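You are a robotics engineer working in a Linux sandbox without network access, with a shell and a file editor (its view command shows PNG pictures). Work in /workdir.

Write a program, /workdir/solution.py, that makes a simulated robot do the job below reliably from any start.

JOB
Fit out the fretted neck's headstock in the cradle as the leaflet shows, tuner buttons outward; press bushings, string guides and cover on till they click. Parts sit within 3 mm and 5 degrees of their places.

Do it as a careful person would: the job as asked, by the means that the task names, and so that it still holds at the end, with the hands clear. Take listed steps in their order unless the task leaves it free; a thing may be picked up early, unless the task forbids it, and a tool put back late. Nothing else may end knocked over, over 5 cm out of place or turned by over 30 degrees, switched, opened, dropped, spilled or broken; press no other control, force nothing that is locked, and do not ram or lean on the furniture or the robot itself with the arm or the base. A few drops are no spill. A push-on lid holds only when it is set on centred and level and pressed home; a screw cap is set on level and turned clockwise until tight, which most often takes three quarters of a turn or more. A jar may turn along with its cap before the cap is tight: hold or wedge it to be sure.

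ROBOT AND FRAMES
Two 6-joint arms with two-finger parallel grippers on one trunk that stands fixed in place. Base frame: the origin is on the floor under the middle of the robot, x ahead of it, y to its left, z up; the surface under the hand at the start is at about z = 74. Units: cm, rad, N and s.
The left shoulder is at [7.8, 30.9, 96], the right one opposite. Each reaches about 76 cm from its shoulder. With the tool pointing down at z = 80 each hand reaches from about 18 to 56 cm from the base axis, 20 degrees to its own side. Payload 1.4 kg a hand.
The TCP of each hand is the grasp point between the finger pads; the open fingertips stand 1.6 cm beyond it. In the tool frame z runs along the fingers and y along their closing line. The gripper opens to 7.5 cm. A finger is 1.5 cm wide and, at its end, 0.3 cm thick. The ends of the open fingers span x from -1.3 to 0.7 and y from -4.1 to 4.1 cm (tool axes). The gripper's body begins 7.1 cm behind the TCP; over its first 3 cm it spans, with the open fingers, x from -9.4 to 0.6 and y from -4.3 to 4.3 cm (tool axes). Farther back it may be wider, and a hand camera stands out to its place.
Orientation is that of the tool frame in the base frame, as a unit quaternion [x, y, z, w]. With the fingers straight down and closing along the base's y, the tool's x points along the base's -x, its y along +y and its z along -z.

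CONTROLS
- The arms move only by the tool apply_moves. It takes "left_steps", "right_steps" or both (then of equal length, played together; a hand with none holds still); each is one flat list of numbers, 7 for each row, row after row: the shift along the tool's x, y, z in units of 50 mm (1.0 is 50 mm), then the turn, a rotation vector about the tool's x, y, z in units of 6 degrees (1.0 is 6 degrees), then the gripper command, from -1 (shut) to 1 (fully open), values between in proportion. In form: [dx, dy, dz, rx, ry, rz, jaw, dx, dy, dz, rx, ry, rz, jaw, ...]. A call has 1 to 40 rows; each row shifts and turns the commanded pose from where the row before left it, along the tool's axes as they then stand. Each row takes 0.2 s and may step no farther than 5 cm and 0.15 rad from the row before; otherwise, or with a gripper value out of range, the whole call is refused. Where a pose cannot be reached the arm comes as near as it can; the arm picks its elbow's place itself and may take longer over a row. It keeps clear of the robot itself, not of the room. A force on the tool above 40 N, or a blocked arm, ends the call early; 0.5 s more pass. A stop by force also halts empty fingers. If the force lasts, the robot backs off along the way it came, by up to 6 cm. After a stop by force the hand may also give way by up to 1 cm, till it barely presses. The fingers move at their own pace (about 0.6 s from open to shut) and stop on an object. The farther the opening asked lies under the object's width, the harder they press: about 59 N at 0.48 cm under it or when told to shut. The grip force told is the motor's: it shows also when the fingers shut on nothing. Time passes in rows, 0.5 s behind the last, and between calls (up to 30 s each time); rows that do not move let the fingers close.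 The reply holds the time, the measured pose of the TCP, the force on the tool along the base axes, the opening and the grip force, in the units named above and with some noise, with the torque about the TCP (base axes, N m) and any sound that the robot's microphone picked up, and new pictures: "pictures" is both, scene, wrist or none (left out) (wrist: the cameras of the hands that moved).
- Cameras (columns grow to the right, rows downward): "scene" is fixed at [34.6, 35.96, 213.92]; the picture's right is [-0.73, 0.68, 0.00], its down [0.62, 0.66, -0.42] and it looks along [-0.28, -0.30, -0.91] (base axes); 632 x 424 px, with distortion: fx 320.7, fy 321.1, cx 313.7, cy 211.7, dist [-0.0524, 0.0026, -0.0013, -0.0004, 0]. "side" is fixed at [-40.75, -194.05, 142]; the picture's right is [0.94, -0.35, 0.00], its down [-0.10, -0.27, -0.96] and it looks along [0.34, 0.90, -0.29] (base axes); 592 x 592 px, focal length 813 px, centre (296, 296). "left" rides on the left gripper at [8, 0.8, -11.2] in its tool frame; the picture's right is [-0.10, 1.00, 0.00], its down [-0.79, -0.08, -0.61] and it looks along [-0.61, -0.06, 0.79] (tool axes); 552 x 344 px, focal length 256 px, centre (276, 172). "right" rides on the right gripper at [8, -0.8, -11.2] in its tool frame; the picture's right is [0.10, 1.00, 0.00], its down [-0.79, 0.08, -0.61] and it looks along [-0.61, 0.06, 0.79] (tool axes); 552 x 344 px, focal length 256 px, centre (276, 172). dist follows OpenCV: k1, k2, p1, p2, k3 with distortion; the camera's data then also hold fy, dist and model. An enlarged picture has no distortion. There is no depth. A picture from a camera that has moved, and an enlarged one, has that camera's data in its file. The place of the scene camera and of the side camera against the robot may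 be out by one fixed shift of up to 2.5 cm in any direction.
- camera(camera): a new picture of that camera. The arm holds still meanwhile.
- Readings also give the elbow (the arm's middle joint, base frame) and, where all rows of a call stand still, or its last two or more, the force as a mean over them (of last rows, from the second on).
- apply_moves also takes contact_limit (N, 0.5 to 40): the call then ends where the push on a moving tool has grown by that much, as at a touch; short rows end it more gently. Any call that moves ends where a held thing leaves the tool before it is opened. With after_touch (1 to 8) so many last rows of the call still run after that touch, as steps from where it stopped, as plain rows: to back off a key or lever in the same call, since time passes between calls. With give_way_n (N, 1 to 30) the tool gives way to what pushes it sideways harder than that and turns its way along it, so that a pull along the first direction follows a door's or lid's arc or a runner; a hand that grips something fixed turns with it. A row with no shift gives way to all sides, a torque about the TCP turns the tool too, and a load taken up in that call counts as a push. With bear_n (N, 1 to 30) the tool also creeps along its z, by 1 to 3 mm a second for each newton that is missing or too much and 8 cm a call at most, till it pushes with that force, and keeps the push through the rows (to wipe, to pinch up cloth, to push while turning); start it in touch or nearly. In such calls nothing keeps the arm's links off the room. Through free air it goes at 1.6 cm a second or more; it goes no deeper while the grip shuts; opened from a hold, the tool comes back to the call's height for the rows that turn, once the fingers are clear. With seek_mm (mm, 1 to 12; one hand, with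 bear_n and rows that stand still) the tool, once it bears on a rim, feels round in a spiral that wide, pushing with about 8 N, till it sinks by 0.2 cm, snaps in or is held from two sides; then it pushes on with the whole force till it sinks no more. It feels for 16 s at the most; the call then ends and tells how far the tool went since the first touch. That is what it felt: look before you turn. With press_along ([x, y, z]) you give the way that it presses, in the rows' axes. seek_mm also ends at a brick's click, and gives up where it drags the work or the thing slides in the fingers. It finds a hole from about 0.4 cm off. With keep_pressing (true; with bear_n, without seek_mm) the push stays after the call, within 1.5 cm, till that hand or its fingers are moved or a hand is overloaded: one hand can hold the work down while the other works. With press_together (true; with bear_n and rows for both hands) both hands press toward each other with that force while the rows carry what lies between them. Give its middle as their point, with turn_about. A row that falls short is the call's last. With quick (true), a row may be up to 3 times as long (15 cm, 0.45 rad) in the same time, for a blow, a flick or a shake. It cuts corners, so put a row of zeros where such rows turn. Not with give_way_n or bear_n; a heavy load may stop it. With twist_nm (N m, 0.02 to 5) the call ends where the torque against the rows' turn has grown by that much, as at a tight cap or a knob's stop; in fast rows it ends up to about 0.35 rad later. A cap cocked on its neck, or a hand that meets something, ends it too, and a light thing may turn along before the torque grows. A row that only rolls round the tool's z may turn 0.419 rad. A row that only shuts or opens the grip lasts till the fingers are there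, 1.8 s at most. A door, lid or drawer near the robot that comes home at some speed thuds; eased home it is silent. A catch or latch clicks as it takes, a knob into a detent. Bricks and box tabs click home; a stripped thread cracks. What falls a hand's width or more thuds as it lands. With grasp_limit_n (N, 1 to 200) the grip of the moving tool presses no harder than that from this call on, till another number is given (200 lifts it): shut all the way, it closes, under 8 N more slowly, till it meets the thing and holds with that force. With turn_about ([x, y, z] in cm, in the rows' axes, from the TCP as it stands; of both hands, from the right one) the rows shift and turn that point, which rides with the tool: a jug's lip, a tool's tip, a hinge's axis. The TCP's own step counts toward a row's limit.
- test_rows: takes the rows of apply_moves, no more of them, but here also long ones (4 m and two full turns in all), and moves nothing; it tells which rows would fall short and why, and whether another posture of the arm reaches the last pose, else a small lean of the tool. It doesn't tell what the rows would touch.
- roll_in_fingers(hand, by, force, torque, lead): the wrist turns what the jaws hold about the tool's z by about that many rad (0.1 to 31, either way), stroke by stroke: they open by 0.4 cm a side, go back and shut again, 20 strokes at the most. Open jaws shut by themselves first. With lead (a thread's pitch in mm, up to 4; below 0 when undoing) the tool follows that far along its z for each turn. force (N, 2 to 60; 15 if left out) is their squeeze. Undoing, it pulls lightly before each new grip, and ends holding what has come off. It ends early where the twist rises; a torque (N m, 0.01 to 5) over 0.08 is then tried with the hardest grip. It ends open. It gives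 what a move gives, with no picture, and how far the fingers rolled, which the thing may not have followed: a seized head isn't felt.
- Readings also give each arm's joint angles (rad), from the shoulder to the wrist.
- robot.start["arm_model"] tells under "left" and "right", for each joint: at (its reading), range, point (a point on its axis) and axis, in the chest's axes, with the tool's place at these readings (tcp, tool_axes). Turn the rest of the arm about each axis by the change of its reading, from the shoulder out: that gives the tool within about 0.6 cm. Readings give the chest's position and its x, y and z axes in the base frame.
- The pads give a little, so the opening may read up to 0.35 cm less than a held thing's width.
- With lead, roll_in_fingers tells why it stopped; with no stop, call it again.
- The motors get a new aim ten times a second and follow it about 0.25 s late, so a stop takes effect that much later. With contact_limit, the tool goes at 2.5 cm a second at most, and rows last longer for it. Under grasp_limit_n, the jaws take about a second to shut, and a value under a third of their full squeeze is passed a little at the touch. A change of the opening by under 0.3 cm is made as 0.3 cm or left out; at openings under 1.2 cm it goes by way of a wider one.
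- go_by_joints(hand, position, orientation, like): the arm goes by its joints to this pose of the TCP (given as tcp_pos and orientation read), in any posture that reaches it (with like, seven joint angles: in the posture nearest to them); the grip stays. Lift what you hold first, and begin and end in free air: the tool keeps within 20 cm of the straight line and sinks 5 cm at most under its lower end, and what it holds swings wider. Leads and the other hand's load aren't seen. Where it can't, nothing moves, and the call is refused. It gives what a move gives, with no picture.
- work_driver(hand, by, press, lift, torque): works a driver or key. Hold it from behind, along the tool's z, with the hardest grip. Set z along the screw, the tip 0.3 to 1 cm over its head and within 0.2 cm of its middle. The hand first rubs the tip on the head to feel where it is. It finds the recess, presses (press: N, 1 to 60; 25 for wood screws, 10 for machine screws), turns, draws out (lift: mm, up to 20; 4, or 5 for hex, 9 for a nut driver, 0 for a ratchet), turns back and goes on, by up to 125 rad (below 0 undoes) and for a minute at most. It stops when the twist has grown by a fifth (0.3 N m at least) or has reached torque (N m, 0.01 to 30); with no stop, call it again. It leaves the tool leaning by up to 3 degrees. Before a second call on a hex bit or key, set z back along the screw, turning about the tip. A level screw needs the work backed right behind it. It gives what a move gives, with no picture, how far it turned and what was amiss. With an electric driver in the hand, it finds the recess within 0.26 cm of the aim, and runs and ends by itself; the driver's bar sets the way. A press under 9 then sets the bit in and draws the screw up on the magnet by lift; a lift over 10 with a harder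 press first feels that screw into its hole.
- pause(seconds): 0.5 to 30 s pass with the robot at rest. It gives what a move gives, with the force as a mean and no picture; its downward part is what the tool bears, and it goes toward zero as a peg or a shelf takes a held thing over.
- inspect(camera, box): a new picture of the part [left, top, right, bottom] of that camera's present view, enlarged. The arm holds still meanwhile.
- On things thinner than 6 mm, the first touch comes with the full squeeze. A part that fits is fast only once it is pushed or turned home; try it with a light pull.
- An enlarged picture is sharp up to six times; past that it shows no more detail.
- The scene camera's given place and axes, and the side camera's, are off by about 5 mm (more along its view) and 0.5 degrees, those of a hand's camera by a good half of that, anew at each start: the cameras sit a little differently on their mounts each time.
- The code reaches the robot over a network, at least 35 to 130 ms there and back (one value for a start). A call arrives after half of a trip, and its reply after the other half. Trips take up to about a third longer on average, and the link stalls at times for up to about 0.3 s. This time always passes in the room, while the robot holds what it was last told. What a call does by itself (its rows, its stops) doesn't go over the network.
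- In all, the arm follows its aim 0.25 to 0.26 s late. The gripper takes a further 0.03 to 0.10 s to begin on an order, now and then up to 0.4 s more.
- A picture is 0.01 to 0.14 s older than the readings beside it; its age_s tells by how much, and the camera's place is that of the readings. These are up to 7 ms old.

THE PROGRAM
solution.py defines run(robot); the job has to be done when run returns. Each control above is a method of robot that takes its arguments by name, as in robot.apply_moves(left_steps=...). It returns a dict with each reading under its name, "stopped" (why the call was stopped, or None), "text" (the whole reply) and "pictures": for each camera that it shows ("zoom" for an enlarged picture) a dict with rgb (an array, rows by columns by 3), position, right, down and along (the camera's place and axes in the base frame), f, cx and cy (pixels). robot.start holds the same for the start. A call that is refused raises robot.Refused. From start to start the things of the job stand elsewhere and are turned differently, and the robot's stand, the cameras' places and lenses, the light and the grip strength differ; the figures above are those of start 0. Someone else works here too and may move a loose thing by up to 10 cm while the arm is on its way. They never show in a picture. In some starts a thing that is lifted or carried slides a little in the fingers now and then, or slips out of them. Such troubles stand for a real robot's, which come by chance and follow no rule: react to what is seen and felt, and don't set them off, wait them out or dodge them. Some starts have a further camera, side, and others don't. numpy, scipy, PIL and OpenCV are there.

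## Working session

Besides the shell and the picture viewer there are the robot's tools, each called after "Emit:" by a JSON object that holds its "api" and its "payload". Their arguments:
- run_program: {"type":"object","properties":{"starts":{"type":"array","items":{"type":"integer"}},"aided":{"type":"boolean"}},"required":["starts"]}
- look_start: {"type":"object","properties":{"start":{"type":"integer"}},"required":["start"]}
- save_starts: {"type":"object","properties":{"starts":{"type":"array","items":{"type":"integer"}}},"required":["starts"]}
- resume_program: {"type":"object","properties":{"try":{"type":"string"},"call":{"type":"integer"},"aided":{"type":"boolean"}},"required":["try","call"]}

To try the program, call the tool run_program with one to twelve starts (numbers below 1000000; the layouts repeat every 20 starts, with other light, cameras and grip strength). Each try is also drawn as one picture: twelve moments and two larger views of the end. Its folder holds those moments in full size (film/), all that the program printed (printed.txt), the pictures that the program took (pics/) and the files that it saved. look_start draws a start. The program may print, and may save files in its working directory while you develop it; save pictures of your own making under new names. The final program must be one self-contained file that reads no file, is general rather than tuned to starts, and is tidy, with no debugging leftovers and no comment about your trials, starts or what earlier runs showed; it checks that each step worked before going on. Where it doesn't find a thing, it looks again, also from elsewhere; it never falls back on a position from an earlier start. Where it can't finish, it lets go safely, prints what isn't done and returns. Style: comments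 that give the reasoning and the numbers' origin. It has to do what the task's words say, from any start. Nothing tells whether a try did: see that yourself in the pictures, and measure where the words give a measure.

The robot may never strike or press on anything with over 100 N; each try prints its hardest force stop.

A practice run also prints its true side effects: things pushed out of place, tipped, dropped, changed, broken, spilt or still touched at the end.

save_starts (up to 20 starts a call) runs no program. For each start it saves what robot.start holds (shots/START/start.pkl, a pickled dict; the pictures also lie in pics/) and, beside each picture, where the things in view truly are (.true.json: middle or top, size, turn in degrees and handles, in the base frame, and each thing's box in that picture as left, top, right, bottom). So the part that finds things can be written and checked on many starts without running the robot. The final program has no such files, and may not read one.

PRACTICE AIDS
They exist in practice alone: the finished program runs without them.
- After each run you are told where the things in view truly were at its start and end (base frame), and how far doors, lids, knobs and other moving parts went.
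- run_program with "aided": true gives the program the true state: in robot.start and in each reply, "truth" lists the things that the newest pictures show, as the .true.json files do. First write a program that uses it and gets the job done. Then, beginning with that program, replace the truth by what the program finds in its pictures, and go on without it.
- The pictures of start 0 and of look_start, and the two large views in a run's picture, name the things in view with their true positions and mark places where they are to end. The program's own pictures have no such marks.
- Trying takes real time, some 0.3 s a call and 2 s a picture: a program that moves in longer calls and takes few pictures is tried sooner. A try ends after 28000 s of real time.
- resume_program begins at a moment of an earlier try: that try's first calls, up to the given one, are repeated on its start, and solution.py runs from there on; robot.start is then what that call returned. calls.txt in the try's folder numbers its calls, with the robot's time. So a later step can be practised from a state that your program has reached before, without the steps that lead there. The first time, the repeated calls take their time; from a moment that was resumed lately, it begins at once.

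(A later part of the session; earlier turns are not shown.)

```bash
cd /workdir && cat src/8_plan.py src/6_evidence.py
```

```text
# --------------------------------------------------------------------------------- planning

class Seat:
    """Where a part belongs: T in the frame of its base.

    travel: how far above this the part first engages.  entry: how deep it must be in to be let go.
    marks: the points of the part that have to be lined up, and within: how closely."""

    def __init__(self, kind, base, T, travel, entry, marks=((0, 0),), within=0.035, clicks=False):
        self.kind, self.base, self.T, self.travel, self.entry = kind, base, T, travel, entry
        self.marks, self.within, self.clicks = level(marks, 0), within, clicks
        self.part, self.clicked, self.presses, self.done = None, False, 0, False

    @property
    def pose(self):
        return self.base.pose @ self.T

    def miss(self, part):
        """How far the part is off: sideways, in height, in tilt and in turn."""
        T = inv(self.pose) @ part.pose
        turn = abs(np.angle(np.exp(1j * self.kind.turns * bearing(T[:, 0])))) / max(self.kind.turns, 1)
        return norm(T[:2, 3]), T[2, 3], angle(T[:3, 2], UP), turn

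    def holds(self, part):
        """The job allows 3 mm and 5 degrees; a part that is truly home is well within that."""
        sideways, height, tilt, turn = self.miss(part)
        ends = apply(inv(self.pose) @ part.pose, self.marks)[:, 2]
        return sideways < 0.25 and abs(height) < 0.17 and max(tilt, turn) < 4.5 * DEG and ends.max() < 0.17 + 0.01 * norm(self.marks)


def alike(kind, T):
    """The poses that look the same as T.  A round part that lies keeps its y axis level."""
    count = kind.turns or (24 if abs(T[2, 2]) > 0.99 else 2)
    return [T @ at(0, 0, 0, 2 * np.pi * i / count) for i in range(count)]


def closings(P, hold):
    """Headings of the tool at which the pads close level on this hold of a part at P."""
    if hold.axis is None and abs(P[2, 2]) > 0.9:
        return np.arange(24) * 15 * DEG
    axis = unit(np.cross(UP, P[:3, 2]) if hold.axis is None else P[:3, :3] @ hold.axis)
    return bearing(axis) + np.array([-90, 90] if abs(axis[2]) < 0.45 else []) * DEG


def tip_corner(R):
    """The lowest point of the fingertips, between the fingers, in the tool's frame."""
    return np.array([np.interp(R[2, 0], (-0.08, 0.08), (TIP_FRONT, TIP_BACK)), 0, TIP_Z])


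def grasp(kind, P, hold, yaw, pitch):
    """The tool's pose for this hold.  Leaning fingers take the part near their lowest corner."""
    R, point = tool_axes(yaw, pitch), apply(P, hold.point)
    if kind is NECK:                                  # the pads meet it as the hold says, however it is tilted
        axis = P[:3, :3] @ hold.axis
        R = swing(axis * [1, 1, 0], axis) @ R
    depth = min(hold.depth, point[2] - apply(P, kind.shape.corners)[:, 2].min() - 0.08)
    corner = tip_corner(R)
    x = (TIP_FRONT + TIP_BACK) / 2 + 0.3 * np.clip(pitch / (35 * DEG), -1, 1)
    return pose(R, point - R @ [x, 0, TIP_Z + (depth - R[2, 0] * (x - corner[0])) / R[2, 2]])


def canonical(kind, hold, G):
    """The tool's pose in a part's frame; a round part is spun so that the closing line is along y."""
    return G if kind.turns or hold.rough else at(0, 0, 0, np.pi / 2 - bearing(G[:, 1 if hold.axis is None else 0])) @ G


Way = collections.namedtuple('Way', 'cost part arm hold yaw pitch opening goal')


class Planner:
    """Chooses the arm, the grasp and the goal for a part, by way of the bench if it must be taken anew."""

    REGRASP = 4.0                                     # on the scale of Arm.strain, where 1 is a slightly awkward pose

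    def __init__(self, scene):
        self.scene, self.rooms = scene, {}
        self.random, self.whim = np.random.default_rng(0), 0.0

    @staticmethod
    def awkwardness(arm, poses):
        """Upright fingers are best: past 35 degrees the camera comes close to the bench and sees little."""
        lean = np.arccos(np.clip(-poses[..., 2, 2], -1, 1))
        cost = arm.strain(poses) + 1.8 * lean ** 2 + 25 * np.maximum(lean - 36 * DEG, 0) + 8 * abs(poses[..., 2, 1])
        return np.where(lean < 56 * DEG, cost, np.inf)

    def crowding(self, arm, T, width, part, P=None):
        """A cost for little room round the fingers; the part counts only if it lies at P."""
        key = (arm.side, round(width, 2), P is None, T.round(2).tobytes())
        if key not in self.rooms:
            room = self.scene.room(arm, T, width, skip=[part], limit=0.45, planning=True)
            for shape, F in arm.fingers(T, width) if P is not None else []:
                room = gap(shape, F, part.shape, P, room)
            self.rooms[key] = 8 * (0.45 - room) if room > 0.02 else np.inf
        return self.rooms[key]

    def grasps(self, kind, P, holds=None):
        """All (hold, yaw, pitch) for a part at P, the tool's poses, and these in the part's frame."""
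        choices = [(hold, yaw, pitch * DEG) for hold in holds or kind.holds for yaw in closings(P, hold) for pitch in range(-40, 46, 5)]
        tools = np.array([grasp(kind, P, *choice) for choice in choices]).reshape(-1, 4, 4)
        relative = np.array([canonical(kind, choice[0], inv(P) @ T) for choice, T in zip(choices, tools)]).reshape(-1, 4, 4)
        return choices, tools, relative

    def cheapest(self, part, P, goals, extra=0.0, holds=None):
        """The best clear way from P to one of the goal poses (where the part is let go), or None."""
        choices, tools, relative = self.grasps(part.kind, P, holds)
        if not choices:
            return None
        ends, holding = np.array(goals) @ relative[:, None], np.array([choice[0].cost for choice in choices])
        holding += self.whim * self.random.random(len(choices))
        costs = np.array([(self.awkwardness(arm, tools) + holding)[:, None] + self.awkwardness(arm, ends) + extra
                          for arm in self.scene.arms])
        best, found = Way(np.inf, *[None] * 7), 0
        for a, i, j in zip(*np.unravel_index(np.argsort(costs, axis=None), costs.shape)):
            if costs[a, i, j] >= best.cost or found > 30:
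                break
            arm, hold = self.scene.arms[a], choices[i][0]
            cost, opening = min((self.crowding(arm, tools[i], hold.width + play, part, P), hold.width + play) for play in (1.0, 0.5))
            if cost < np.inf:
                cost += costs[a, i, j] + self.crowding(arm, ends[i, j], hold.width + 0.6, part) / 2
                found += cost < np.inf
                if cost < best.cost:
                    best = Way(cost, part, arm, *choices[i], opening, j)
        return best if best.cost < np.inf else None

    def free_places(self, part):
        """A few points on the open bench that both arms reach, far from everything else."""
        scene = self.scene
        grid = np.mgrid[BENCH_X[0]:BENCH_X[1] - 5:1.5, BOARD_HALF + 4:BENCH_Y[1] - 5:1.5].reshape(2, -1).T
        points = apply(scene.cradle.T, level(grid, 0))
        points = points[np.max([norm(points[:, :2] - arm.foot[:2], axis=1) for arm in scene.arms], 0) < 62]
        room = np.full(len(points), 7.0)
        for thing in scene.things:
            if thing is not part:
                local = apply(inv(thing.pose), points + UP)
                room = np.min([room] + [solid.distance(local) for solid in thing.shape.solids], 0)
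        score = room - 0.08 * np.max([norm(points[:, :2] - arm.foot[:2], axis=1) for arm in scene.arms], 0)
        score[room < part.shape.radius + 1] = -np.inf
        places = []
        while len(places) < 4 and score.max() > -np.inf:
            places.append(points[score.argmax()])
            score[norm(points - places[-1], axis=1) < 7] = -np.inf
        return places

    def stopovers(self, part):
        """Poses on the open bench (rests x spots) that the part can be laid down in."""
        if part is self.scene.neck:
            return self.scene.berth[None, None]
        spots = np.array([at(*place, yaw * DEG) for place in self.free_places(part) for yaw in range(0, 360, 20)])
        if not len(spots):
            raise Setback('no room on the bench')
        return spots @ np.array(part.kind.rests)[:, None]

    def seat_goals(self, seats):
        """(seat, pose in its base's frame) for all that a part may take, and the poses at which it can be let go."""
        goals = [(seat, T) for seat in seats for T in alike(seat.kind, seat.T)]
        return goals, [raised(seat.base.pose @ T, seat.travel - seat.entry) for seat, T in goals]

    def plan(self, parts, seats):
        """The next move as a Way whose goal is (seat, pose), or (None, pose) for a stop on the bench."""
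        self.rooms = {}
        goals, poses = self.seat_goals(seats)
        direct = min(filter(None, (self.cheapest(part, part.pose, poses) for part in parts)), key=lambda way: way.cost, default=None)
        ways = [direct._replace(goal=goals[direct.goal])] if direct else []
        if parts[0].kind.rests and not (direct and direct.cost < self.REGRASP + 4):
            ways += filter(None, (self.detour(part, poses) for part in parts))
            ways = ways or list(filter(None, map(self.clearing, parts)))
        if not ways:
            raise Setback(f'no grasp for a {parts[0].kind.name}')
        return min(ways, key=lambda way: way.cost)

    def detour(self, part, finals):
        """The best way to a pose on the bench from which the part can then go to its seat."""
        kind, stops, onward = part.kind, self.stopovers(part), []
        for rank, poses in enumerate(stops):
            choices, tools, relative = self.grasps(kind, poses[0])
            tools = (poses @ inv(poses[0]))[:, None] @ tools
            costs = [self.awkwardness(arm, tools) + self.awkwardness(arm, np.array(finals) @ relative[:, None]).min(1)
                     + [choice[0].cost for choice in choices] for arm in self.scene.arms]
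            # A stop with no way on is still a step toward one that has.
            onward += list(np.minimum(np.min(costs, axis=(0, 2)), 20) + 0.2 * rank)
        stops, onward = stops.reshape(-1, 4, 4), np.array(onward)
        goals = np.concatenate([stops] if kind.turns == 1 else [stops, stops @ at(0, 0, 0, np.pi)])
        for _ in range(6):
            way = self.cheapest(part, part.pose, goals, self.REGRASP + np.resize(onward, len(goals)))
            if way is None:
                return None
            i = way.goal % len(stops)
            further = self.cheapest(part, stops[i], finals)
            actual = min(further.cost if further else np.inf, 20)
            surprise, onward[i] = actual - onward[i], actual
            if surprise < 4:
                break
        return way._replace(cost=way.cost + surprise, goal=(None, goals[way.goal]))

    def clearing(self, part):
        """A way to take a part that lies against something however the fingers fit, and lay it in the open as it is."""
        P, corners, holds = part.pose, apply(part.pose, part.shape.corners), []
        for yaw in np.arange(0, 180, 12) * DEG:
            axis, across = rot(yaw * UP)[:, :2].T
            extent = (corners - part.place) @ axis
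            for shift in (-0.35, 0, 0.35):
                point = part.place + (extent.min() + extent.max()) / 2 * axis + shift * across
                holds.append(Hold(apply(inv(P), point), axis @ P[:3, :3], np.ptp(extent), 0.4, 2 * abs(shift), rough=True))
        goals = [at(*place, turn * DEG) @ part.kind.set_down(P[:3, :3]) for place in self.free_places(part) for turn in (-45, 0, 45)]
        way = self.cheapest(part, P, goals, holds=holds) if goals else None
        return way and way._replace(goal=(None, goals[way.goal]))

    def placing(self, arm, poses):
        """Which of these poses the part in the hand is best let go at."""
        self.rooms = {}
        tools = np.array(poses) @ inv(arm.held.T)
        costs = self.awkwardness(arm, tools)
        for i in np.argsort(costs)[:40]:
            costs[i] += self.crowding(arm, tools[i], arm.width + 0.6, arm.held) / 2 - 100
        if costs.min() > 0:
            raise Setback(f'the {arm.held.kind.name} cannot be set down as it is held')
        return costs.argmin()

    def pressing(self, part, point, opening, favourite):
        """An arm and the tool's axes for bearing down with the fingertips on this point."""
        self.rooms = {}
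        axes = [tool_axes(yaw * DEG, pitch * DEG) for yaw in range(-120, 121, 10) for pitch in range(5, 46, 5)]
        tools = np.array([pose(R, point - R @ tip_corner(R)) for R in axes])
        best = (np.inf,)
        for arm in self.scene.arms:
            costs = self.awkwardness(arm, tools) + self.whim * self.random.random(len(tools))
            costs += 0.5 * np.array([norm(unrot(R.T @ arm.tool[:3, :3])) for R in axes]) if arm is favourite else 2.5
            for i in np.argsort(costs)[:25]:
                if costs[i] < best[0]:
                    best = min(best, (costs[i] + self.crowding(arm, raised(tools[i], 0.2), opening, part), arm.side, i))
        if best[0] == np.inf:
            raise Setback(f'no way to press on the {part.kind.name}')
        return self.scene.arms[best[1] == 'right'], axes[best[2]]


# ----------------------------------------------------------------------------- finding things

def on_level(view, pixels, height):
    """Where the rays through these pixels meet a level plane."""
    camera = view.arm.camera
    rays = np.c_[(np.reshape(pixels, (-1, 2)) - view.centre) / view.f, np.ones(np.size(pixels) // 2)] @ camera[:3, :3].T
    points = camera[:3, 3] + rays * (height - camera[2, 3]) / np.minimum(rays[:, 2:], -0.05)
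    return points.reshape(np.shape(pixels)[:-1] + (3,))


class Evidence:
    """What a picture shows of loose parts: the edges and colours that nothing known explains."""

    def __init__(self, scene, view, sought=None):
        self.scene, self.view, self.back = scene, view, inv(view.arm.camera)
        self.screens = scene.screens(view, sought)
        self.scale = view.f / norm(on_level(view, view.size / 2, BENCH_Z) - view.arm.camera[:3, 3])
        self.cell = int(np.clip(self.scale / 10, 2, 6))
        self.ground, lines = self.grounds()
        margin = np.ones((1 + 2 * int(1.5 + 0.06 * self.scale),) * 2, np.uint8)
        self.free = cv2.erode(((self.ground > 0) & (lines == 0)).astype(np.uint8), margin).astype(np.float32)
        self.colours = self.finishes()

    def grounds(self):
        """Labels for the open tops (1 beyond the bench, 2 bench, 3 and up the large things), and the edges known on them."""
        view = self.view
        ground, lines = np.ones(view.tensor.shape[:2], np.uint8), np.zeros(view.tensor.shape[:2], np.uint8)
        view.fill(ground, apply(self.back @ self.scene.cradle.T, oblong(BENCH_X, BENCH_Y, 0)), 2)
        tops = {CRADLE.shape: [oblong((BOARD_END - BOARD_LENGTH, BOARD_END), span(0, BOARD_HALF), BOARD_TOP),
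                               oblong((PLATE_BACK, PLATE_FRONT), span(0, PLATE_HALF), PLATE_TOP)],
                BLOCK.shape: [oblong(span(0, BLOCK_HALF_X), span(0, BLOCK_HALF_Y), BLOCK_TOP)],
                NECK.shape: [level(HEAD_OUTLINE, HEAD_TOP)]}
        holes = {CRADLE.shape: [oblong(span(x, POCKET_HALF), span(y, POCKET_HALF), PLATE_TOP) for x, y in POSTS],
                 NECK.shape: [ring(HOLE_RADIUS, HEAD_TOP, x, y) for x, y in POSTS]
                 + [oblong(span(RECESS_X, RECESS_HALF_X), span(0, RECESS_HALF_Y), HEAD_TOP)]}
        label = 3
        for shape, T, _ in self.screens:
            for solid in shape.solids:
                view.fill(ground, apply(T, solid.corners), 0)
            for top in tops.get(shape, []):
                view.fill(ground, apply(T, top), label)
                label += 1
            for hole in holes.get(shape, []):
                view.fill(ground, apply(T, hole), 0)
            if shape in tops:
                x, y = view.project(apply(T, view.edges(shape, T, step=2)[0])).round().astype(int).T
                lines[y, x] = 1
                for solid in shape.solids:
                    if solid.finish:
                        view.fill(lines, apply(T, solid.corners), 1)
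        return ground, lines

    def finishes(self):
        """For each finish, how much a pixel speaks for it rather than for the top beneath (-0.5 to 1)."""
        view = self.view
        red, green, blue = cv2.split(cv2.GaussianBlur(view.rgb, (0, 0), 1))
        total = red + green + blue + 30
        tint = cv2.merge([(red - blue) / total, (green - red) / total, np.log(total)])
        usual, sigma = np.zeros_like(tint), 2 * self.scale / 8
        small, labels = view.shrink(tint, 8), cv2.resize(self.ground, tuple(view.size // 8), interpolation=cv2.INTER_NEAREST)
        for label in np.unique(labels[labels > 0]):
            mean = np.median(small[labels == label], axis=0)
            for _ in range(2):                        # a local mean that leaves out what differs
                weight = (labels == label) * np.exp(-(((small - mean) / [0.05, 0.03, 0.4]) ** 2).sum(2)).astype(np.float32) + 1e-6
                mean = cv2.GaussianBlur(small * weight[..., None], (0, 0), sigma) / cv2.GaussianBlur(weight, (0, 0), sigma)[..., None]
            usual[self.ground == label] = cv2.resize(mean, tuple(view.size))[self.ground == label]
        yellow, greenish, light = cv2.split(tint - usual)
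        # Shadows only darken, and by less than half.
        odd = (yellow / 0.07) ** 2 + (greenish / 0.04) ** 2 + (np.maximum(light, 0) / 0.3) ** 2 + (np.maximum(-light - 0.5, 0) / 0.3) ** 2
        odd = odd / (1 + odd)
        gold = np.clip(np.minimum(yellow - 0.05, tint[..., 0] - 0.17) / 0.1, 0, 1)
        pale = np.clip(light / 0.4 + 0.7, 0, 1)
        maps = np.array([0.7 * odd + 0.8 * gold - 0.5, 1.3 * odd * pale - gold - 0.45, 1.1 * odd - gold - 0.3])
        return maps * (self.ground > 0)

    def spots(self):
        """Places with unexplained edges in more than one direction, the plainest first."""
        view = self.view
        energy = view.tensor[..., 0] + view.tensor[..., 2]
        free = self.free * (self.ground > 1)
        weight = free * energy / (energy + (2 * view.soft) ** 2) ** 2
        xx, xy, yy = cv2.split(cv2.GaussianBlur(view.tensor * weight[..., None], (0, 0), 0.45 * self.scale))
        corner = (xx + yy) / 2 - np.hypot((xx - yy) / 2, xy)
        corner += 0.08 * cv2.GaussianBlur(np.maximum(self.colours.max(0), 0) * free, (0, 0), 0.45 * self.scale)
        top = cv2.dilate(corner, np.ones((int(2 * self.scale) | 1,) * 2, np.uint8))
        y, x = np.nonzero((corner == top) & (top > 0.03))
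        return [self.lift(np.array([x[i], y[i]]), 0.8) for i in np.argsort(-top[y, x])]

    def lift(self, pixel, height):
        """The point on a pixel's ray at this height over whatever lies beneath it."""
        for z in np.arange(5, -0.05, -0.05):
            point = on_level(self.view, pixel, BENCH_Z + z + height)
            if self.scene.floor(point) >= BENCH_Z + z - 0.025:
                break
        return point

    def guesses(self, point, kinds):
        """Ways in which a part may lie so that it covers this point, likeliest first."""
        view, cell, found = self.view, self.cell, []
        edge_maps = view.edge_maps(cell) * view.shrink(self.free, cell)
        colour_maps = np.array([view.shrink(layer, cell) for layer in self.colours])
        floor = self.scene.floor(point)
        for kind in kinds:
            cells = int(0.8 * kind.shape.radius * self.scale / cell) + 2
            for rank, rest in enumerate(kind.rests):
                turns = kind.turns if abs(rest[2, 2]) > 0.99 else 1
                count = int(np.ceil((8 + 8 * kind.shape.radius) / turns)) if turns else 1
                for yaw in np.arange(count) * 2 * np.pi / count / max(turns, 1):
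                    T = self.back @ at(point[0], point[1], floor, yaw) @ rest
                    points, normals = view.edges(kind.shape, T, step=1.5 * cell)
                    if len(points) >= 12:
                        pixels, layers = view.surface(kind.shape, T, 2 * cell)
                        score = view.votes(edge_maps, normals, view.project(apply(T, points)), cells, cell) - 0.2 * len(points)
                        score += 0.5 * view.votes(colour_maps, layers, pixels, cells, cell) - (rank > 0)
                        found.append((score.max(), kind, rank, yaw, view.project(apply(T, kind.balance)) + peak(score, cell)))
        return sorted(found, key=lambda entry: -entry[0])

    def worth(self, fit):
        """How much a fitted part explains, in cm of outline."""
        view = self.view
        pixels, layers = view.surface(fit.shape, fit.T, 2)
        x, y = np.clip(pixels.round().astype(int), 0, view.size - 1).T
        colour = 2.5 * self.colours[layers, y, x].sum() * (2 / self.scale) ** 2
        x, y = fit.pixels.round().astype(int).T
        return colour + ((fit.match - 0.4) * (0.3 + 0.7 * self.free[y, x])).sum() * 4 / self.scale

    def trial(self, kind, T, level=True):
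        """(worth, kind, pose, fit, level) for a part that lies about at T: flat on its top, or propped up on something."""
        height, tilt = (0.15, 3 * DEG) if level else (0.3, 10 * DEG)
        fit = Fit(self.view, kind.shape, self.back @ T, doubt(T, kind.balance, 0.1, height, tilt, 8 * DEG), self.screens)
        worth = self.worth(fit) - 0.03 * fit.surprise ** 2 if fit.count else -np.inf
        return worth, kind, T, fit, level

    def identify(self, point, kinds=PARTS):
        """The trial of the part that best explains the picture at this point; or None."""
        found, tried, guesses = [], [], self.guesses(point, kinds)
        for score, kind, rank, yaw, pixel in guesses:
            if tried.count(kind) < 4 and score > 0.4 * guesses[0][0]:
                tried.append(kind)
                rest = kind.rests[rank]
                height = apply(rest, kind.balance)[2]
                # On the very edge of a top, the ray may just miss the top that bears the part.
                places = [self.lift(pixel + self.scale * np.array(shift), height) for shift in ((0, 0), (0.3, 0), (-0.3, 0), (0, 0.3), (0, -0.3))]
                for floor in {round(self.scene.floor(place), 2) for place in places}:
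                    place = on_level(self.view, pixel, floor + height)
                    worth, *trial = self.trial(kind, at(*place[:2], floor, yaw) @ rest)
                    found.append((worth - 0.3 * (rank > 0) - 0.3 * (abs(floor - self.scene.floor(place)) > 0.1), *trial))
        if not found:
            return None
        best = max(found, key=lambda entry: entry[0])
        _, kind, T, _, _ = best
        if kind is NUT:                               # its grooves match one step off, too
            best = max([best] + [self.trial(kind, T @ at(0, y, 0)) for y in span(0, GROOVE_STEP)], key=lambda entry: entry[0])
        propped = self.trial(kind, best[2], level=False)
        return propped if propped[0] > 1.1 * best[0] + 0.5 else best
```

```bash
cd /workdir && cat src/5_scene.py
```

```text
# ------------------------------------------------------------------- what is known of the bench

class Belief:
    """The joint covariance of everything that is estimated; each member keeps its own mean."""

    def __init__(self):
        self.P, self.members = np.zeros((0, 0)), []

    def add(self, member, covariance):
        slot = slice(len(self.P), len(self.P) + len(covariance))
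        self.P = np.pad(self.P, (0, len(covariance)))
        self.P[slot, slot] = covariance
        self.members.append(member)
        return slot

    def remove(self, member):
        start, stop = member.slot.start, member.slot.stop
        self.P = np.delete(np.delete(self.P, member.slot, 0), member.slot, 1)
        self.members.remove(member)
        for other in self.members:
            if other.slot.start >= stop:
                other.slot = slice(other.slot.start + start - stop, other.slot.stop + start - stop)

    def fade(self, slot, keep, sigma):
        self.P[slot] *= keep[:, None]
        self.P[:, slot] *= keep
        self.P[slot, slot] += np.diag((1 - keep ** 2) * sigma ** 2)

    def fuse(self, state, information, pull):
        """Iterated Kalman update.  state() gives the measurement's offset and its sensitivity."""
        done = np.zeros(len(self.P))
        for _ in range(3):
            offset, A = state()
            gain = self.P @ A.T @ np.linalg.inv(np.eye(6) + information @ A @ self.P @ A.T)
            change = gain @ (information @ (offset + A @ done) + pull) - done
            for member in self.members:
                member.correct(change[member.slot])
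            done += change
            if abs(A @ change).max() < 0.02:
                break
        self.P -= gain @ information @ A @ self.P
        self.P = (self.P + self.P.T) / 2


class Kind:
    """A sort of thing: its shape, point of balance and weight, how it can lie, and where fingers can take it.

    tilts: the turns (degrees about x and y) that lay it on a flat top, commonest first.
    turns: its symmetry about z; 0 if it is round.  support: the share of its edges that a picture must show."""

    def __init__(self, name, shape, balance=(0, 0, 0), tilts=(), holds=(), count=1, turns=1, weight=0.0, support=0.35):
        self.name, self.shape, self.balance, self.weight = name, shape, np.array(balance, float), weight
        self.holds, self.count, self.turns, self.support = holds, count, turns, support
        self.rests = [self.set_down(rot(np.r_[tilt, 0] * DEG)) for tilt in tilts]

    def set_down(self, R):
        """The pose with these axes that stands on z = 0, with the point of balance over the origin."""
        return pose(R, np.r_[-(R @ self.balance)[:2], -(self.shape.corners @ R[2]).min()])


class Hold:
    """Where the pads meet a part: closing along an axis in its frame, or (axis None) any way across its z.

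    depth: how far the fingertips reach below the point.  rounded: the axis about which the part is
    round there, so that the pads don't square it up.  rough: it may turn any way as they shut."""

    def __init__(self, point, axis, width, depth, cost=0.0, rounded=(0, 0, 0), rough=False):
        self.point, self.axis, self.width, self.depth, self.cost = np.array(point, float), axis, width, depth, cost
        self.rounded, self.rough = UP if axis is None else np.array(rounded), rough


TUNER = Kind('machine head', tuner_shape(), (0, 0.45, 0.8), [(0, 0), (0, 90), (0, -90), (90, 0), (-138, 0)], count=6,
             holds=[Hold(2.9 * UP, None, 0.6, 0.7), Hold(0.65 * UP, X, 2.0, 0.35, cost=1.0)])
BUSHING = Kind('bushing', bushing_shape(), (0, 0, 0.82), [(0, 0), (0, 69), (0, 90), (0, 180)], count=6, turns=0,
               holds=[Hold(0.9 * UP, None, 1.5, 0.38), Hold(0.6 * UP, UP, 1.2, 0.35, cost=2.0)])
# A guide mirrors what is round it, so that much of its outline never shows.
GUIDE = Kind('string guide', guide_shape(), (0, 0, 1.24), [(0, 90), (0, 69), (0, 180)], count=2, turns=0, support=0.22,
             holds=[Hold(1.3 * UP, None, 1.2, 0.35), Hold(0.86 * UP, UP, 1.7, 0.35, cost=2.0)])
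COVER = Kind('cover', cover_shape(), (0, 0, 0.8), [(0, 0), (180, 0), (90, 0)], turns=2,
             holds=[Hold(0.92 * UP, Y, 1.9, 0.33), Hold(0.92 * UP, X, 3.4, 0.22, cost=0.5, rounded=UP),
                    Hold(0.6 * UP, UP, 1.2, 0.35, cost=1.0)])
NUT = Kind('nut', nut_shape(), (0, 0, 0.57), [(0, 0), (0, 90), (0, 180)], turns=2,
           holds=[Hold(0.85 * UP, X, 0.6, 0.25), Hold(0.85 * UP, Y, 4.3, 0.25, cost=1.0), Hold(0.57 * UP, UP, 1.15, 0.2, cost=0.5)])
PARTS = [TUNER, BUSHING, GUIDE, COVER, NUT]
CRADLE, BLOCK = Kind('cradle', cradle_shape()), Kind('block', block_shape())
# A hand that leans outward on the neck's round back reaches farther, and keeps its wrist off the sill.
NECK = Kind('neck', neck_shape(), (-26.3, 0, 1.4), weight=4.0,
            holds=[Hold((-26.3, 0, 2), rot(-15 * DEG * X) @ Y, 4.8, 0.95, rounded=X),
                   Hold((-26.3, 0, 2), Y, 4.75, 1.35, cost=4.5, rounded=X)])


def scatter(T, middle, sigmas):
    """Covariance of a thing's twist, from sigmas along and about the axes of the frame that T is given in."""
    A = adjoint(pose(T[:3, :3].T, middle))
    return (A * np.square(sigmas)) @ A.T


def doubt(T, middle, sideways, height, tilt, turn):
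    return scatter(T, middle, [sideways, sideways, height, tilt, tilt, turn])


class Thing:
    """A thing on the bench, in a hand or fitted to another thing; T is in its holder's frame, if it has one."""

    def __init__(self, belief, kind, T, covariance):
        self.belief, self.kind, self.shape = belief, kind, kind.shape
        self.slot = belief.add(self, covariance)
        self.hold = None
        self.put(T, covariance)

    def put(self, T, covariance, holder=None):
        self.T, self.holder = T, holder
        self.belief.P[self.slot] = self.belief.P[:, self.slot] = 0
        self.loosen(covariance)

    def loosen(self, covariance):
        if not self.kind.turns:                       # spin about a round thing's axis means nothing
            covariance = covariance * np.outer(*[np.arange(6) < 5] * 2)
        self.belief.P[self.slot, self.slot] += covariance

    def correct(self, change):
        self.T = self.T @ twist(change)

    @property
    def pose(self):
        return self.holder.pose @ self.T if self.holder else self.T

    @property
    def place(self):
        return apply(self.pose, self.kind.balance)

    def sensitivity(self):
        J = self.holder.sensitivity() if self.holder else np.zeros((6, len(self.belief.P)))
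        J[:, self.slot] = adjoint(self.pose)
        return J


class Fingers:
    """A hand's two fingers, as something to be measured in a picture."""

    def __init__(self, arm):
        self.holder, self.sensitivity = arm, arm.sensitivity
        pair = arm.fingers(np.eye(4))
        self.shape = Shape([Solid(apply(T, s.corners)) for shape, T in pair for s in shape.solids],
                           [apply(T, shape.corners[shape.creases]) for shape, T in pair])
        self.kind = Kind('fingers', self.shape)

    @property
    def pose(self):
        return self.holder.tool


class Scene:
    """The arms, the things found so far, and the means to look at them and to move among them."""

    def __init__(self, robot):
        self.robot, self.belief = robot, Belief()
        self.arms = [Arm(robot, side, self.belief) for side in ('left', 'right')]
        self.cradle = self.block = self.neck = None
        self.berth = None                             # where the neck last lay on the bench
        self.parts = []

    @property
    def things(self):
        return [t for t in (self.cradle, self.block, self.neck) if t] + self.parts

    def other(self, arm):
        return self.arms[arm is self.arms[0]]

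    @property
    def free_arms(self):
        return [arm for arm in self.arms if not arm.held]

    def add(self, kind, T, covariance):
        self.parts.append(Thing(self.belief, kind, T, covariance))
        return self.parts[-1]

    def lose(self, thing):
        """A small part that is not where it was is forgotten; the neck will be sought near its last place."""
        thing.put(thing.pose, np.zeros((6, 6)))
        if thing is not self.neck:
            self.parts.remove(thing)
            self.belief.remove(thing)

    def floor(self, point):
        """Height of the top that a loose part at this place lies on."""
        height = BENCH_Z
        for thing in filter(None, (self.cradle, self.block, self.neck)):
            x, y, _ = apply(inv(thing.pose), point)
            if thing.kind is BLOCK and abs(x) < BLOCK_HALF_X and abs(y) < BLOCK_HALF_Y:
                height = max(height, BENCH_Z + BLOCK_TOP)
            if thing.kind is CRADLE and -BOARD_LENGTH < x - BOARD_END < 0 and abs(y) < BOARD_HALF:
                height = max(height, BENCH_Z + (PLATE_TOP if PLATE_BACK < x < PLATE_FRONT else BOARD_TOP))
            if thing.kind is NECK and thing.holder not in self.arms and thing.shape.solids[0].distance(np.array([[x, y, 0.5]]))[0] < 0:
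                height = max(height, thing.pose[2, 3] + HEAD_TOP)
        return height

    # --- looking

    def picture(self, arm, point, radius):
        """An enlarged picture that shows at least this radius round the point."""
        size, f, centre = arm.optics
        seen = apply(inv(arm.camera), point)
        half = size / 2 * np.clip(2 * radius * f / max(seen[2], 1) / size[1], 1 / 6, 1)
        middle = np.clip(seen[:2] / max(seen[2], 1) * f + centre, half, size - half)
        if half[0] > 0.48 * size[0]:
            picture = self.robot.camera(camera=arm.side)['pictures'][arm.side]
        else:
            picture = self.robot.inspect(camera=arm.side, box=np.r_[middle - half, middle + half].tolist())['pictures']['zoom']
        arm.read_picture(picture)
        view = View(picture)
        view.arm = arm
        return view

    def screens(self, view, thing=None):
        """What may stand between the camera and a thing."""
        back, found = inv(view.arm.camera), []
        for other in self.things:
            if other is not thing:
                found.append((other.shape, other.pose, 0.02 if other in self.parts else -0.04))
        for arm in self.arms:
            if not (isinstance(thing, Fingers) and thing.holder is arm):
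                near = arm is view.arm or arm is getattr(thing, 'holder', None)
                found += [(shape, T, 0.05 if near else 0.15) for shape, T in arm.fingers()]
            found.append((GRIPPER if arm is view.arm else HAND_BODY, arm.tool, 0.0))
        kept = []
        for shape, T, margin in found:
            middle = apply(back @ T, shape.middle)
            beside = abs(view.project(middle) - view.size / 2) - view.size / 2
            if middle[2] < 2 * shape.radius or beside.max() < 2 * shape.radius * view.f / middle[2]:
                kept.append((shape, back @ T, margin))
        return kept

    def relation(self, view, thing):
        """A thing's pose in the camera's frame, and how its twist there depends on the filter's numbers."""
        A = adjoint(inv(thing.pose)) @ (thing.sensitivity() - view.arm.sensitivity(camera=True))
        return inv(view.arm.camera) @ thing.pose, A

    def fit(self, view, thing):
        T, A = self.relation(view, thing)
        return Fit(view, thing.shape, T, A @ self.belief.P @ A.T, self.screens(view, thing))

    def shown(self, view, shape, T, skip=None):
        """The share of a shape that lies within the picture with nothing before it."""
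        points = apply(inv(view.arm.camera) @ T, shape.skin[::3])
        seen = view.inside(view.project(points))
        for other, P, margin in self.screens(view, skip):
            back = inv(P)
            for solid in other.solids:
                seen &= ~solid.hides(apply(back, points), back[:3, 3], min(margin, 0) - 0.1)
        return seen.mean()

    def accept(self, view, thing, fit):
        def state():
            T, A = self.relation(view, thing)
            return untwist(inv(T) @ fit.T), A
        soften = np.linalg.inv(np.eye(6) + fit.information @ fit.slack)
        self.belief.fuse(state, soften @ fit.information, soften @ fit.pull)

    def measure(self, view, thing):
        """Updates the filter from a thing's edges.  None if it is out of view, else whether it was there."""
        fit = self.fit(view, thing)
        if fit.count < 20:
            return None
        if fit.support < thing.kind.support or fit.surprise > 6:
            return False
        self.accept(view, thing, fit)
        return True

    # --- keeping clear

    def apart(self, arm, T):
        """Room to the other arm, beyond the 1.3 cm or so that the robot insists on."""
        (centres, radii), (others, other_radii) = arm.balls(T), self.other(arm).balls(self.other(arm).tool)
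        return (norm(centres[:, None] - others, axis=2) - radii[:, None] - other_radii).min() - 1.3

    def room(self, arm, T, width, skip=(), limit=1.2, planning=False):
        """Least room round the hand at T, negative in a collision.  Plans leave out its load and the other arm."""
        centres, radii = arm.balls(T)
        bodies = arm.fingers(T, width) + [(HAND_BODY, T)]
        spare = 0.0 if planning else 0.7              # the trunk's and the room's own allowances serve on the way
        if not planning:
            limit = min(limit, self.apart(arm, T))
            bodies += [(arm.held.shape, T @ arm.held.T)] if arm.held else []
        for low, high in TRUNK:
            near = centres[[10, 12]]
            limit = min(limit, (norm(near - np.clip(near, low, high), axis=1) - TRUNK_GAPS).min() + spare)
        obstacles = [(t.shape, t.pose) for t in self.things if t.holder is not arm and t not in skip]
        if self.cradle:
            local = apply(inv(self.cradle.T), centres[:7])
            limit = min(limit, *((solid.distance(local) - radii[:7] + 0.5 + spare).min() for solid in ROOM.solids))
            limit = min(gap(shape, P, ROOM, self.cradle.T, limit - spare) + spare for shape, P in bodies)
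        for shape, P in bodies:
            limit = min(limit, apply(P, shape.corners)[:, 2].min() - BENCH_Z + 0.15)
            for obstacle in obstacles:
                if limit < -0.5:
                    return limit
                limit = gap(shape, P, *obstacle, limit)
        return limit

    def ways(self, arm, start, goal):
        """Lists of stops between two poses, the simplest first: straight, over the top, or drawn in toward the shoulder."""
        def exits(P):
            inward = at(*-6 * unit((P[:3, 3] - arm.foot) * [1, 1, 0]))
            return [[raised(P, up)] + [inward @ raised(P, up)] * drawn for up, drawn in ((3, 1), (8, 0), (7, 1), (3, 0), (0, 1), (0, 0))]
        yield []
        for height in max(start[2, 3], goal[2, 3]) + np.array([0, 1.5, 3.5, 7, 13]):
            yield [raised(P, height - P[2, 3]) for P in (start, goal)]
        for between in ([], [self.ready(arm)]):
            for out, back in itertools.product(exits(start), exits(goal)):
                yield out + between + back[::-1]

    def route(self, arm, goal):
        """Legs (lists of poses) that bring the hand to the goal clear of everything, or None."""
        if self.apart(arm, goal) < 1.5:
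            return None
        ends, known = [(P[:2, 3], min(0.5, self.room(arm, P, arm.width)) - 0.1) for P in (arm.tool, goal)], {}

        def clear(P):                                 # 1.2 cm on the way, less only right by a tight end
            return self.room(arm, P, arm.width) >= min(1.2, *(room + 0.5 * norm(P[:2, 3] - end) for end, room in ends))

        def leg(a, b):
            key = a.tobytes() + b.tobytes()
            if key not in known:
                poses = arm.straight(a, b)
                known[key] = np.isfinite(arm.strain(poses, margin=0.01)).all() and all(map(clear, poses)) and poses
            return known[key]
        refusals = 0
        for stops in self.ways(arm, arm.tool, goal):
            stops = [arm.tool, *stops, goal]
            pairs = [(a, b) for a, b in zip(stops, stops[1:]) if abs(a - b).max() > 0.01]
            if refusals < 6 and all(leg(a, b) for a, b in pairs):
                legs = [leg(a, b) for a, b in pairs]
                if not legs or arm.allows([arm.joints_for(P) for P in sum(legs, [])[::-2][::-1]]):
                    return legs
                refusals += 1
        return None

    def ready(self, arm, outward=0.0):
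        """A pose high in front of the shoulder, swung away from the other arm by that angle."""
        heading = outward * np.sign(arm.foot[1])
        return pose(tool_axes(heading, 10 * DEG), np.r_[arm.foot[:2], 97] + 27 * np.array([np.cos(heading), np.sin(heading), 0]))

    def park(self, arm):
        """Swings an empty arm out to its own side, away from the work, if it can."""
        goal = self.ready(arm, 40 * DEG)
        if not arm.held and norm(arm.tool[:3, 3] - goal[:3, 3]) > 5:
            self.reach(arm, goal)

    def travel(self, arm, goal, within=0.6):
        if not self.reach(arm, goal):
            self.park(self.other(arm))
            if not self.reach(arm, goal):
                raise Setback(f'no clear way for the {arm.side} arm')
        if norm(arm.tool[:3, 3] - goal[:3, 3]) > within:
            arm.move(goal, within=within)

    def reach(self, arm, goal):
        """Goes to the goal by a clear route.  False if there is none, or if the robot would not go all the way."""
        legs = self.route(arm, goal)
        pace = 1.0 if arm.held is None else 0.3 if arm.held is self.neck else 0.7
        with contextlib.suppress(Setback):
            for leg in legs or []:
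                arm.follow([arm.joints_for(P) for P in leg], pace)
            return legs is not None
        return False

    def viewpoints(self, arm, point, distances, pitches=range(-25, 56, 10), yaws=range(-80, 81, 16)):
        """Tool poses from which the point shows above the fingers, and what each costs the arm."""
        sight = arm.lens[:3, :3] @ unit(np.array([0, -0.42, 1]))
        heading = bearing(point - arm.foot)
        axes = [tool_axes(heading + y * DEG, p * DEG) for y in yaws for p in pitches]
        poses = np.array([pose(R, point - R @ (arm.lens[:3, 3] + d * sight)) for R in axes for d in distances])
        return poses, arm.strain(poses) + np.where(poses[:, 2, 3] < BENCH_Z + 7, np.inf, 0)

    def go_best(self, choices, make_way=True):
        """Goes to the cheapest of (arm, poses, costs) that is clear and can be reached; returns that arm."""
        ranked = sorted(((c, i, j) for i, (_, _, costs) in enumerate(choices) for j, c in enumerate(costs) if np.isfinite(c)))
        for attempt in range(2):
            tried = 0
            for _, i, j in ranked[:150]:
                arm, goal = choices[i][0], choices[i][1][j]
                # The other hand may yet go up or down by 3 cm.
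                if tried < 4 and self.apart(arm, goal) > 3 and self.room(arm, goal, arm.width) > 1.1:
                    tried += 1
                    if self.reach(arm, goal):
                        return arm
            for arm, _, _ in choices:
                if attempt == 0 and make_way:
                    self.park(self.other(arm))
        raise Setback('no place to look from')

    def look_at(self, point, radius, arms, distance=28.0, slope=30 * DEG, heading=None, make_way=True):
        """A picture of the point from about that distance, angle off the vertical and heading."""
        choices = []
        for arm in arms:
            poses, costs = self.viewpoints(arm, point, distance * np.array([0.85, 1, 1.2, 1.45]))
            rays = point - (poses @ arm.lens)[:, :3, 3]
            costs = costs + 4 * abs(np.arccos(-rays[:, 2] / norm(rays, axis=1)) - slope)
            costs += 2 * abs(np.log(norm(rays, axis=1) / distance)) + 0.01 * norm(poses[:, :3, 3] - arm.tool[:3, 3], axis=1)
            if heading is not None:
                costs += 1 - np.cos(bearing(rays.T) - heading)
            choices.append((arm, poses, costs))
        return self.picture(self.go_best(choices, make_way), point, radius)

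    def in_sight(self, arm, point):
        """Whether a point shows well within a hand's picture, above its fingers."""
        x, y, z = apply(inv(arm.camera), point)
        return 12 < z < 50 and abs(x) < 0.8 * z and -0.55 * z < y < -0.05 * z

    def watching(self, arm, point, radius):
        """A picture of the point, from where the hand is if that will do."""
        if self.in_sight(arm, point):
            return self.picture(arm, point, radius)
        return self.look_at(point, radius, [arm], 32, 40 * DEG, make_way=False)
```

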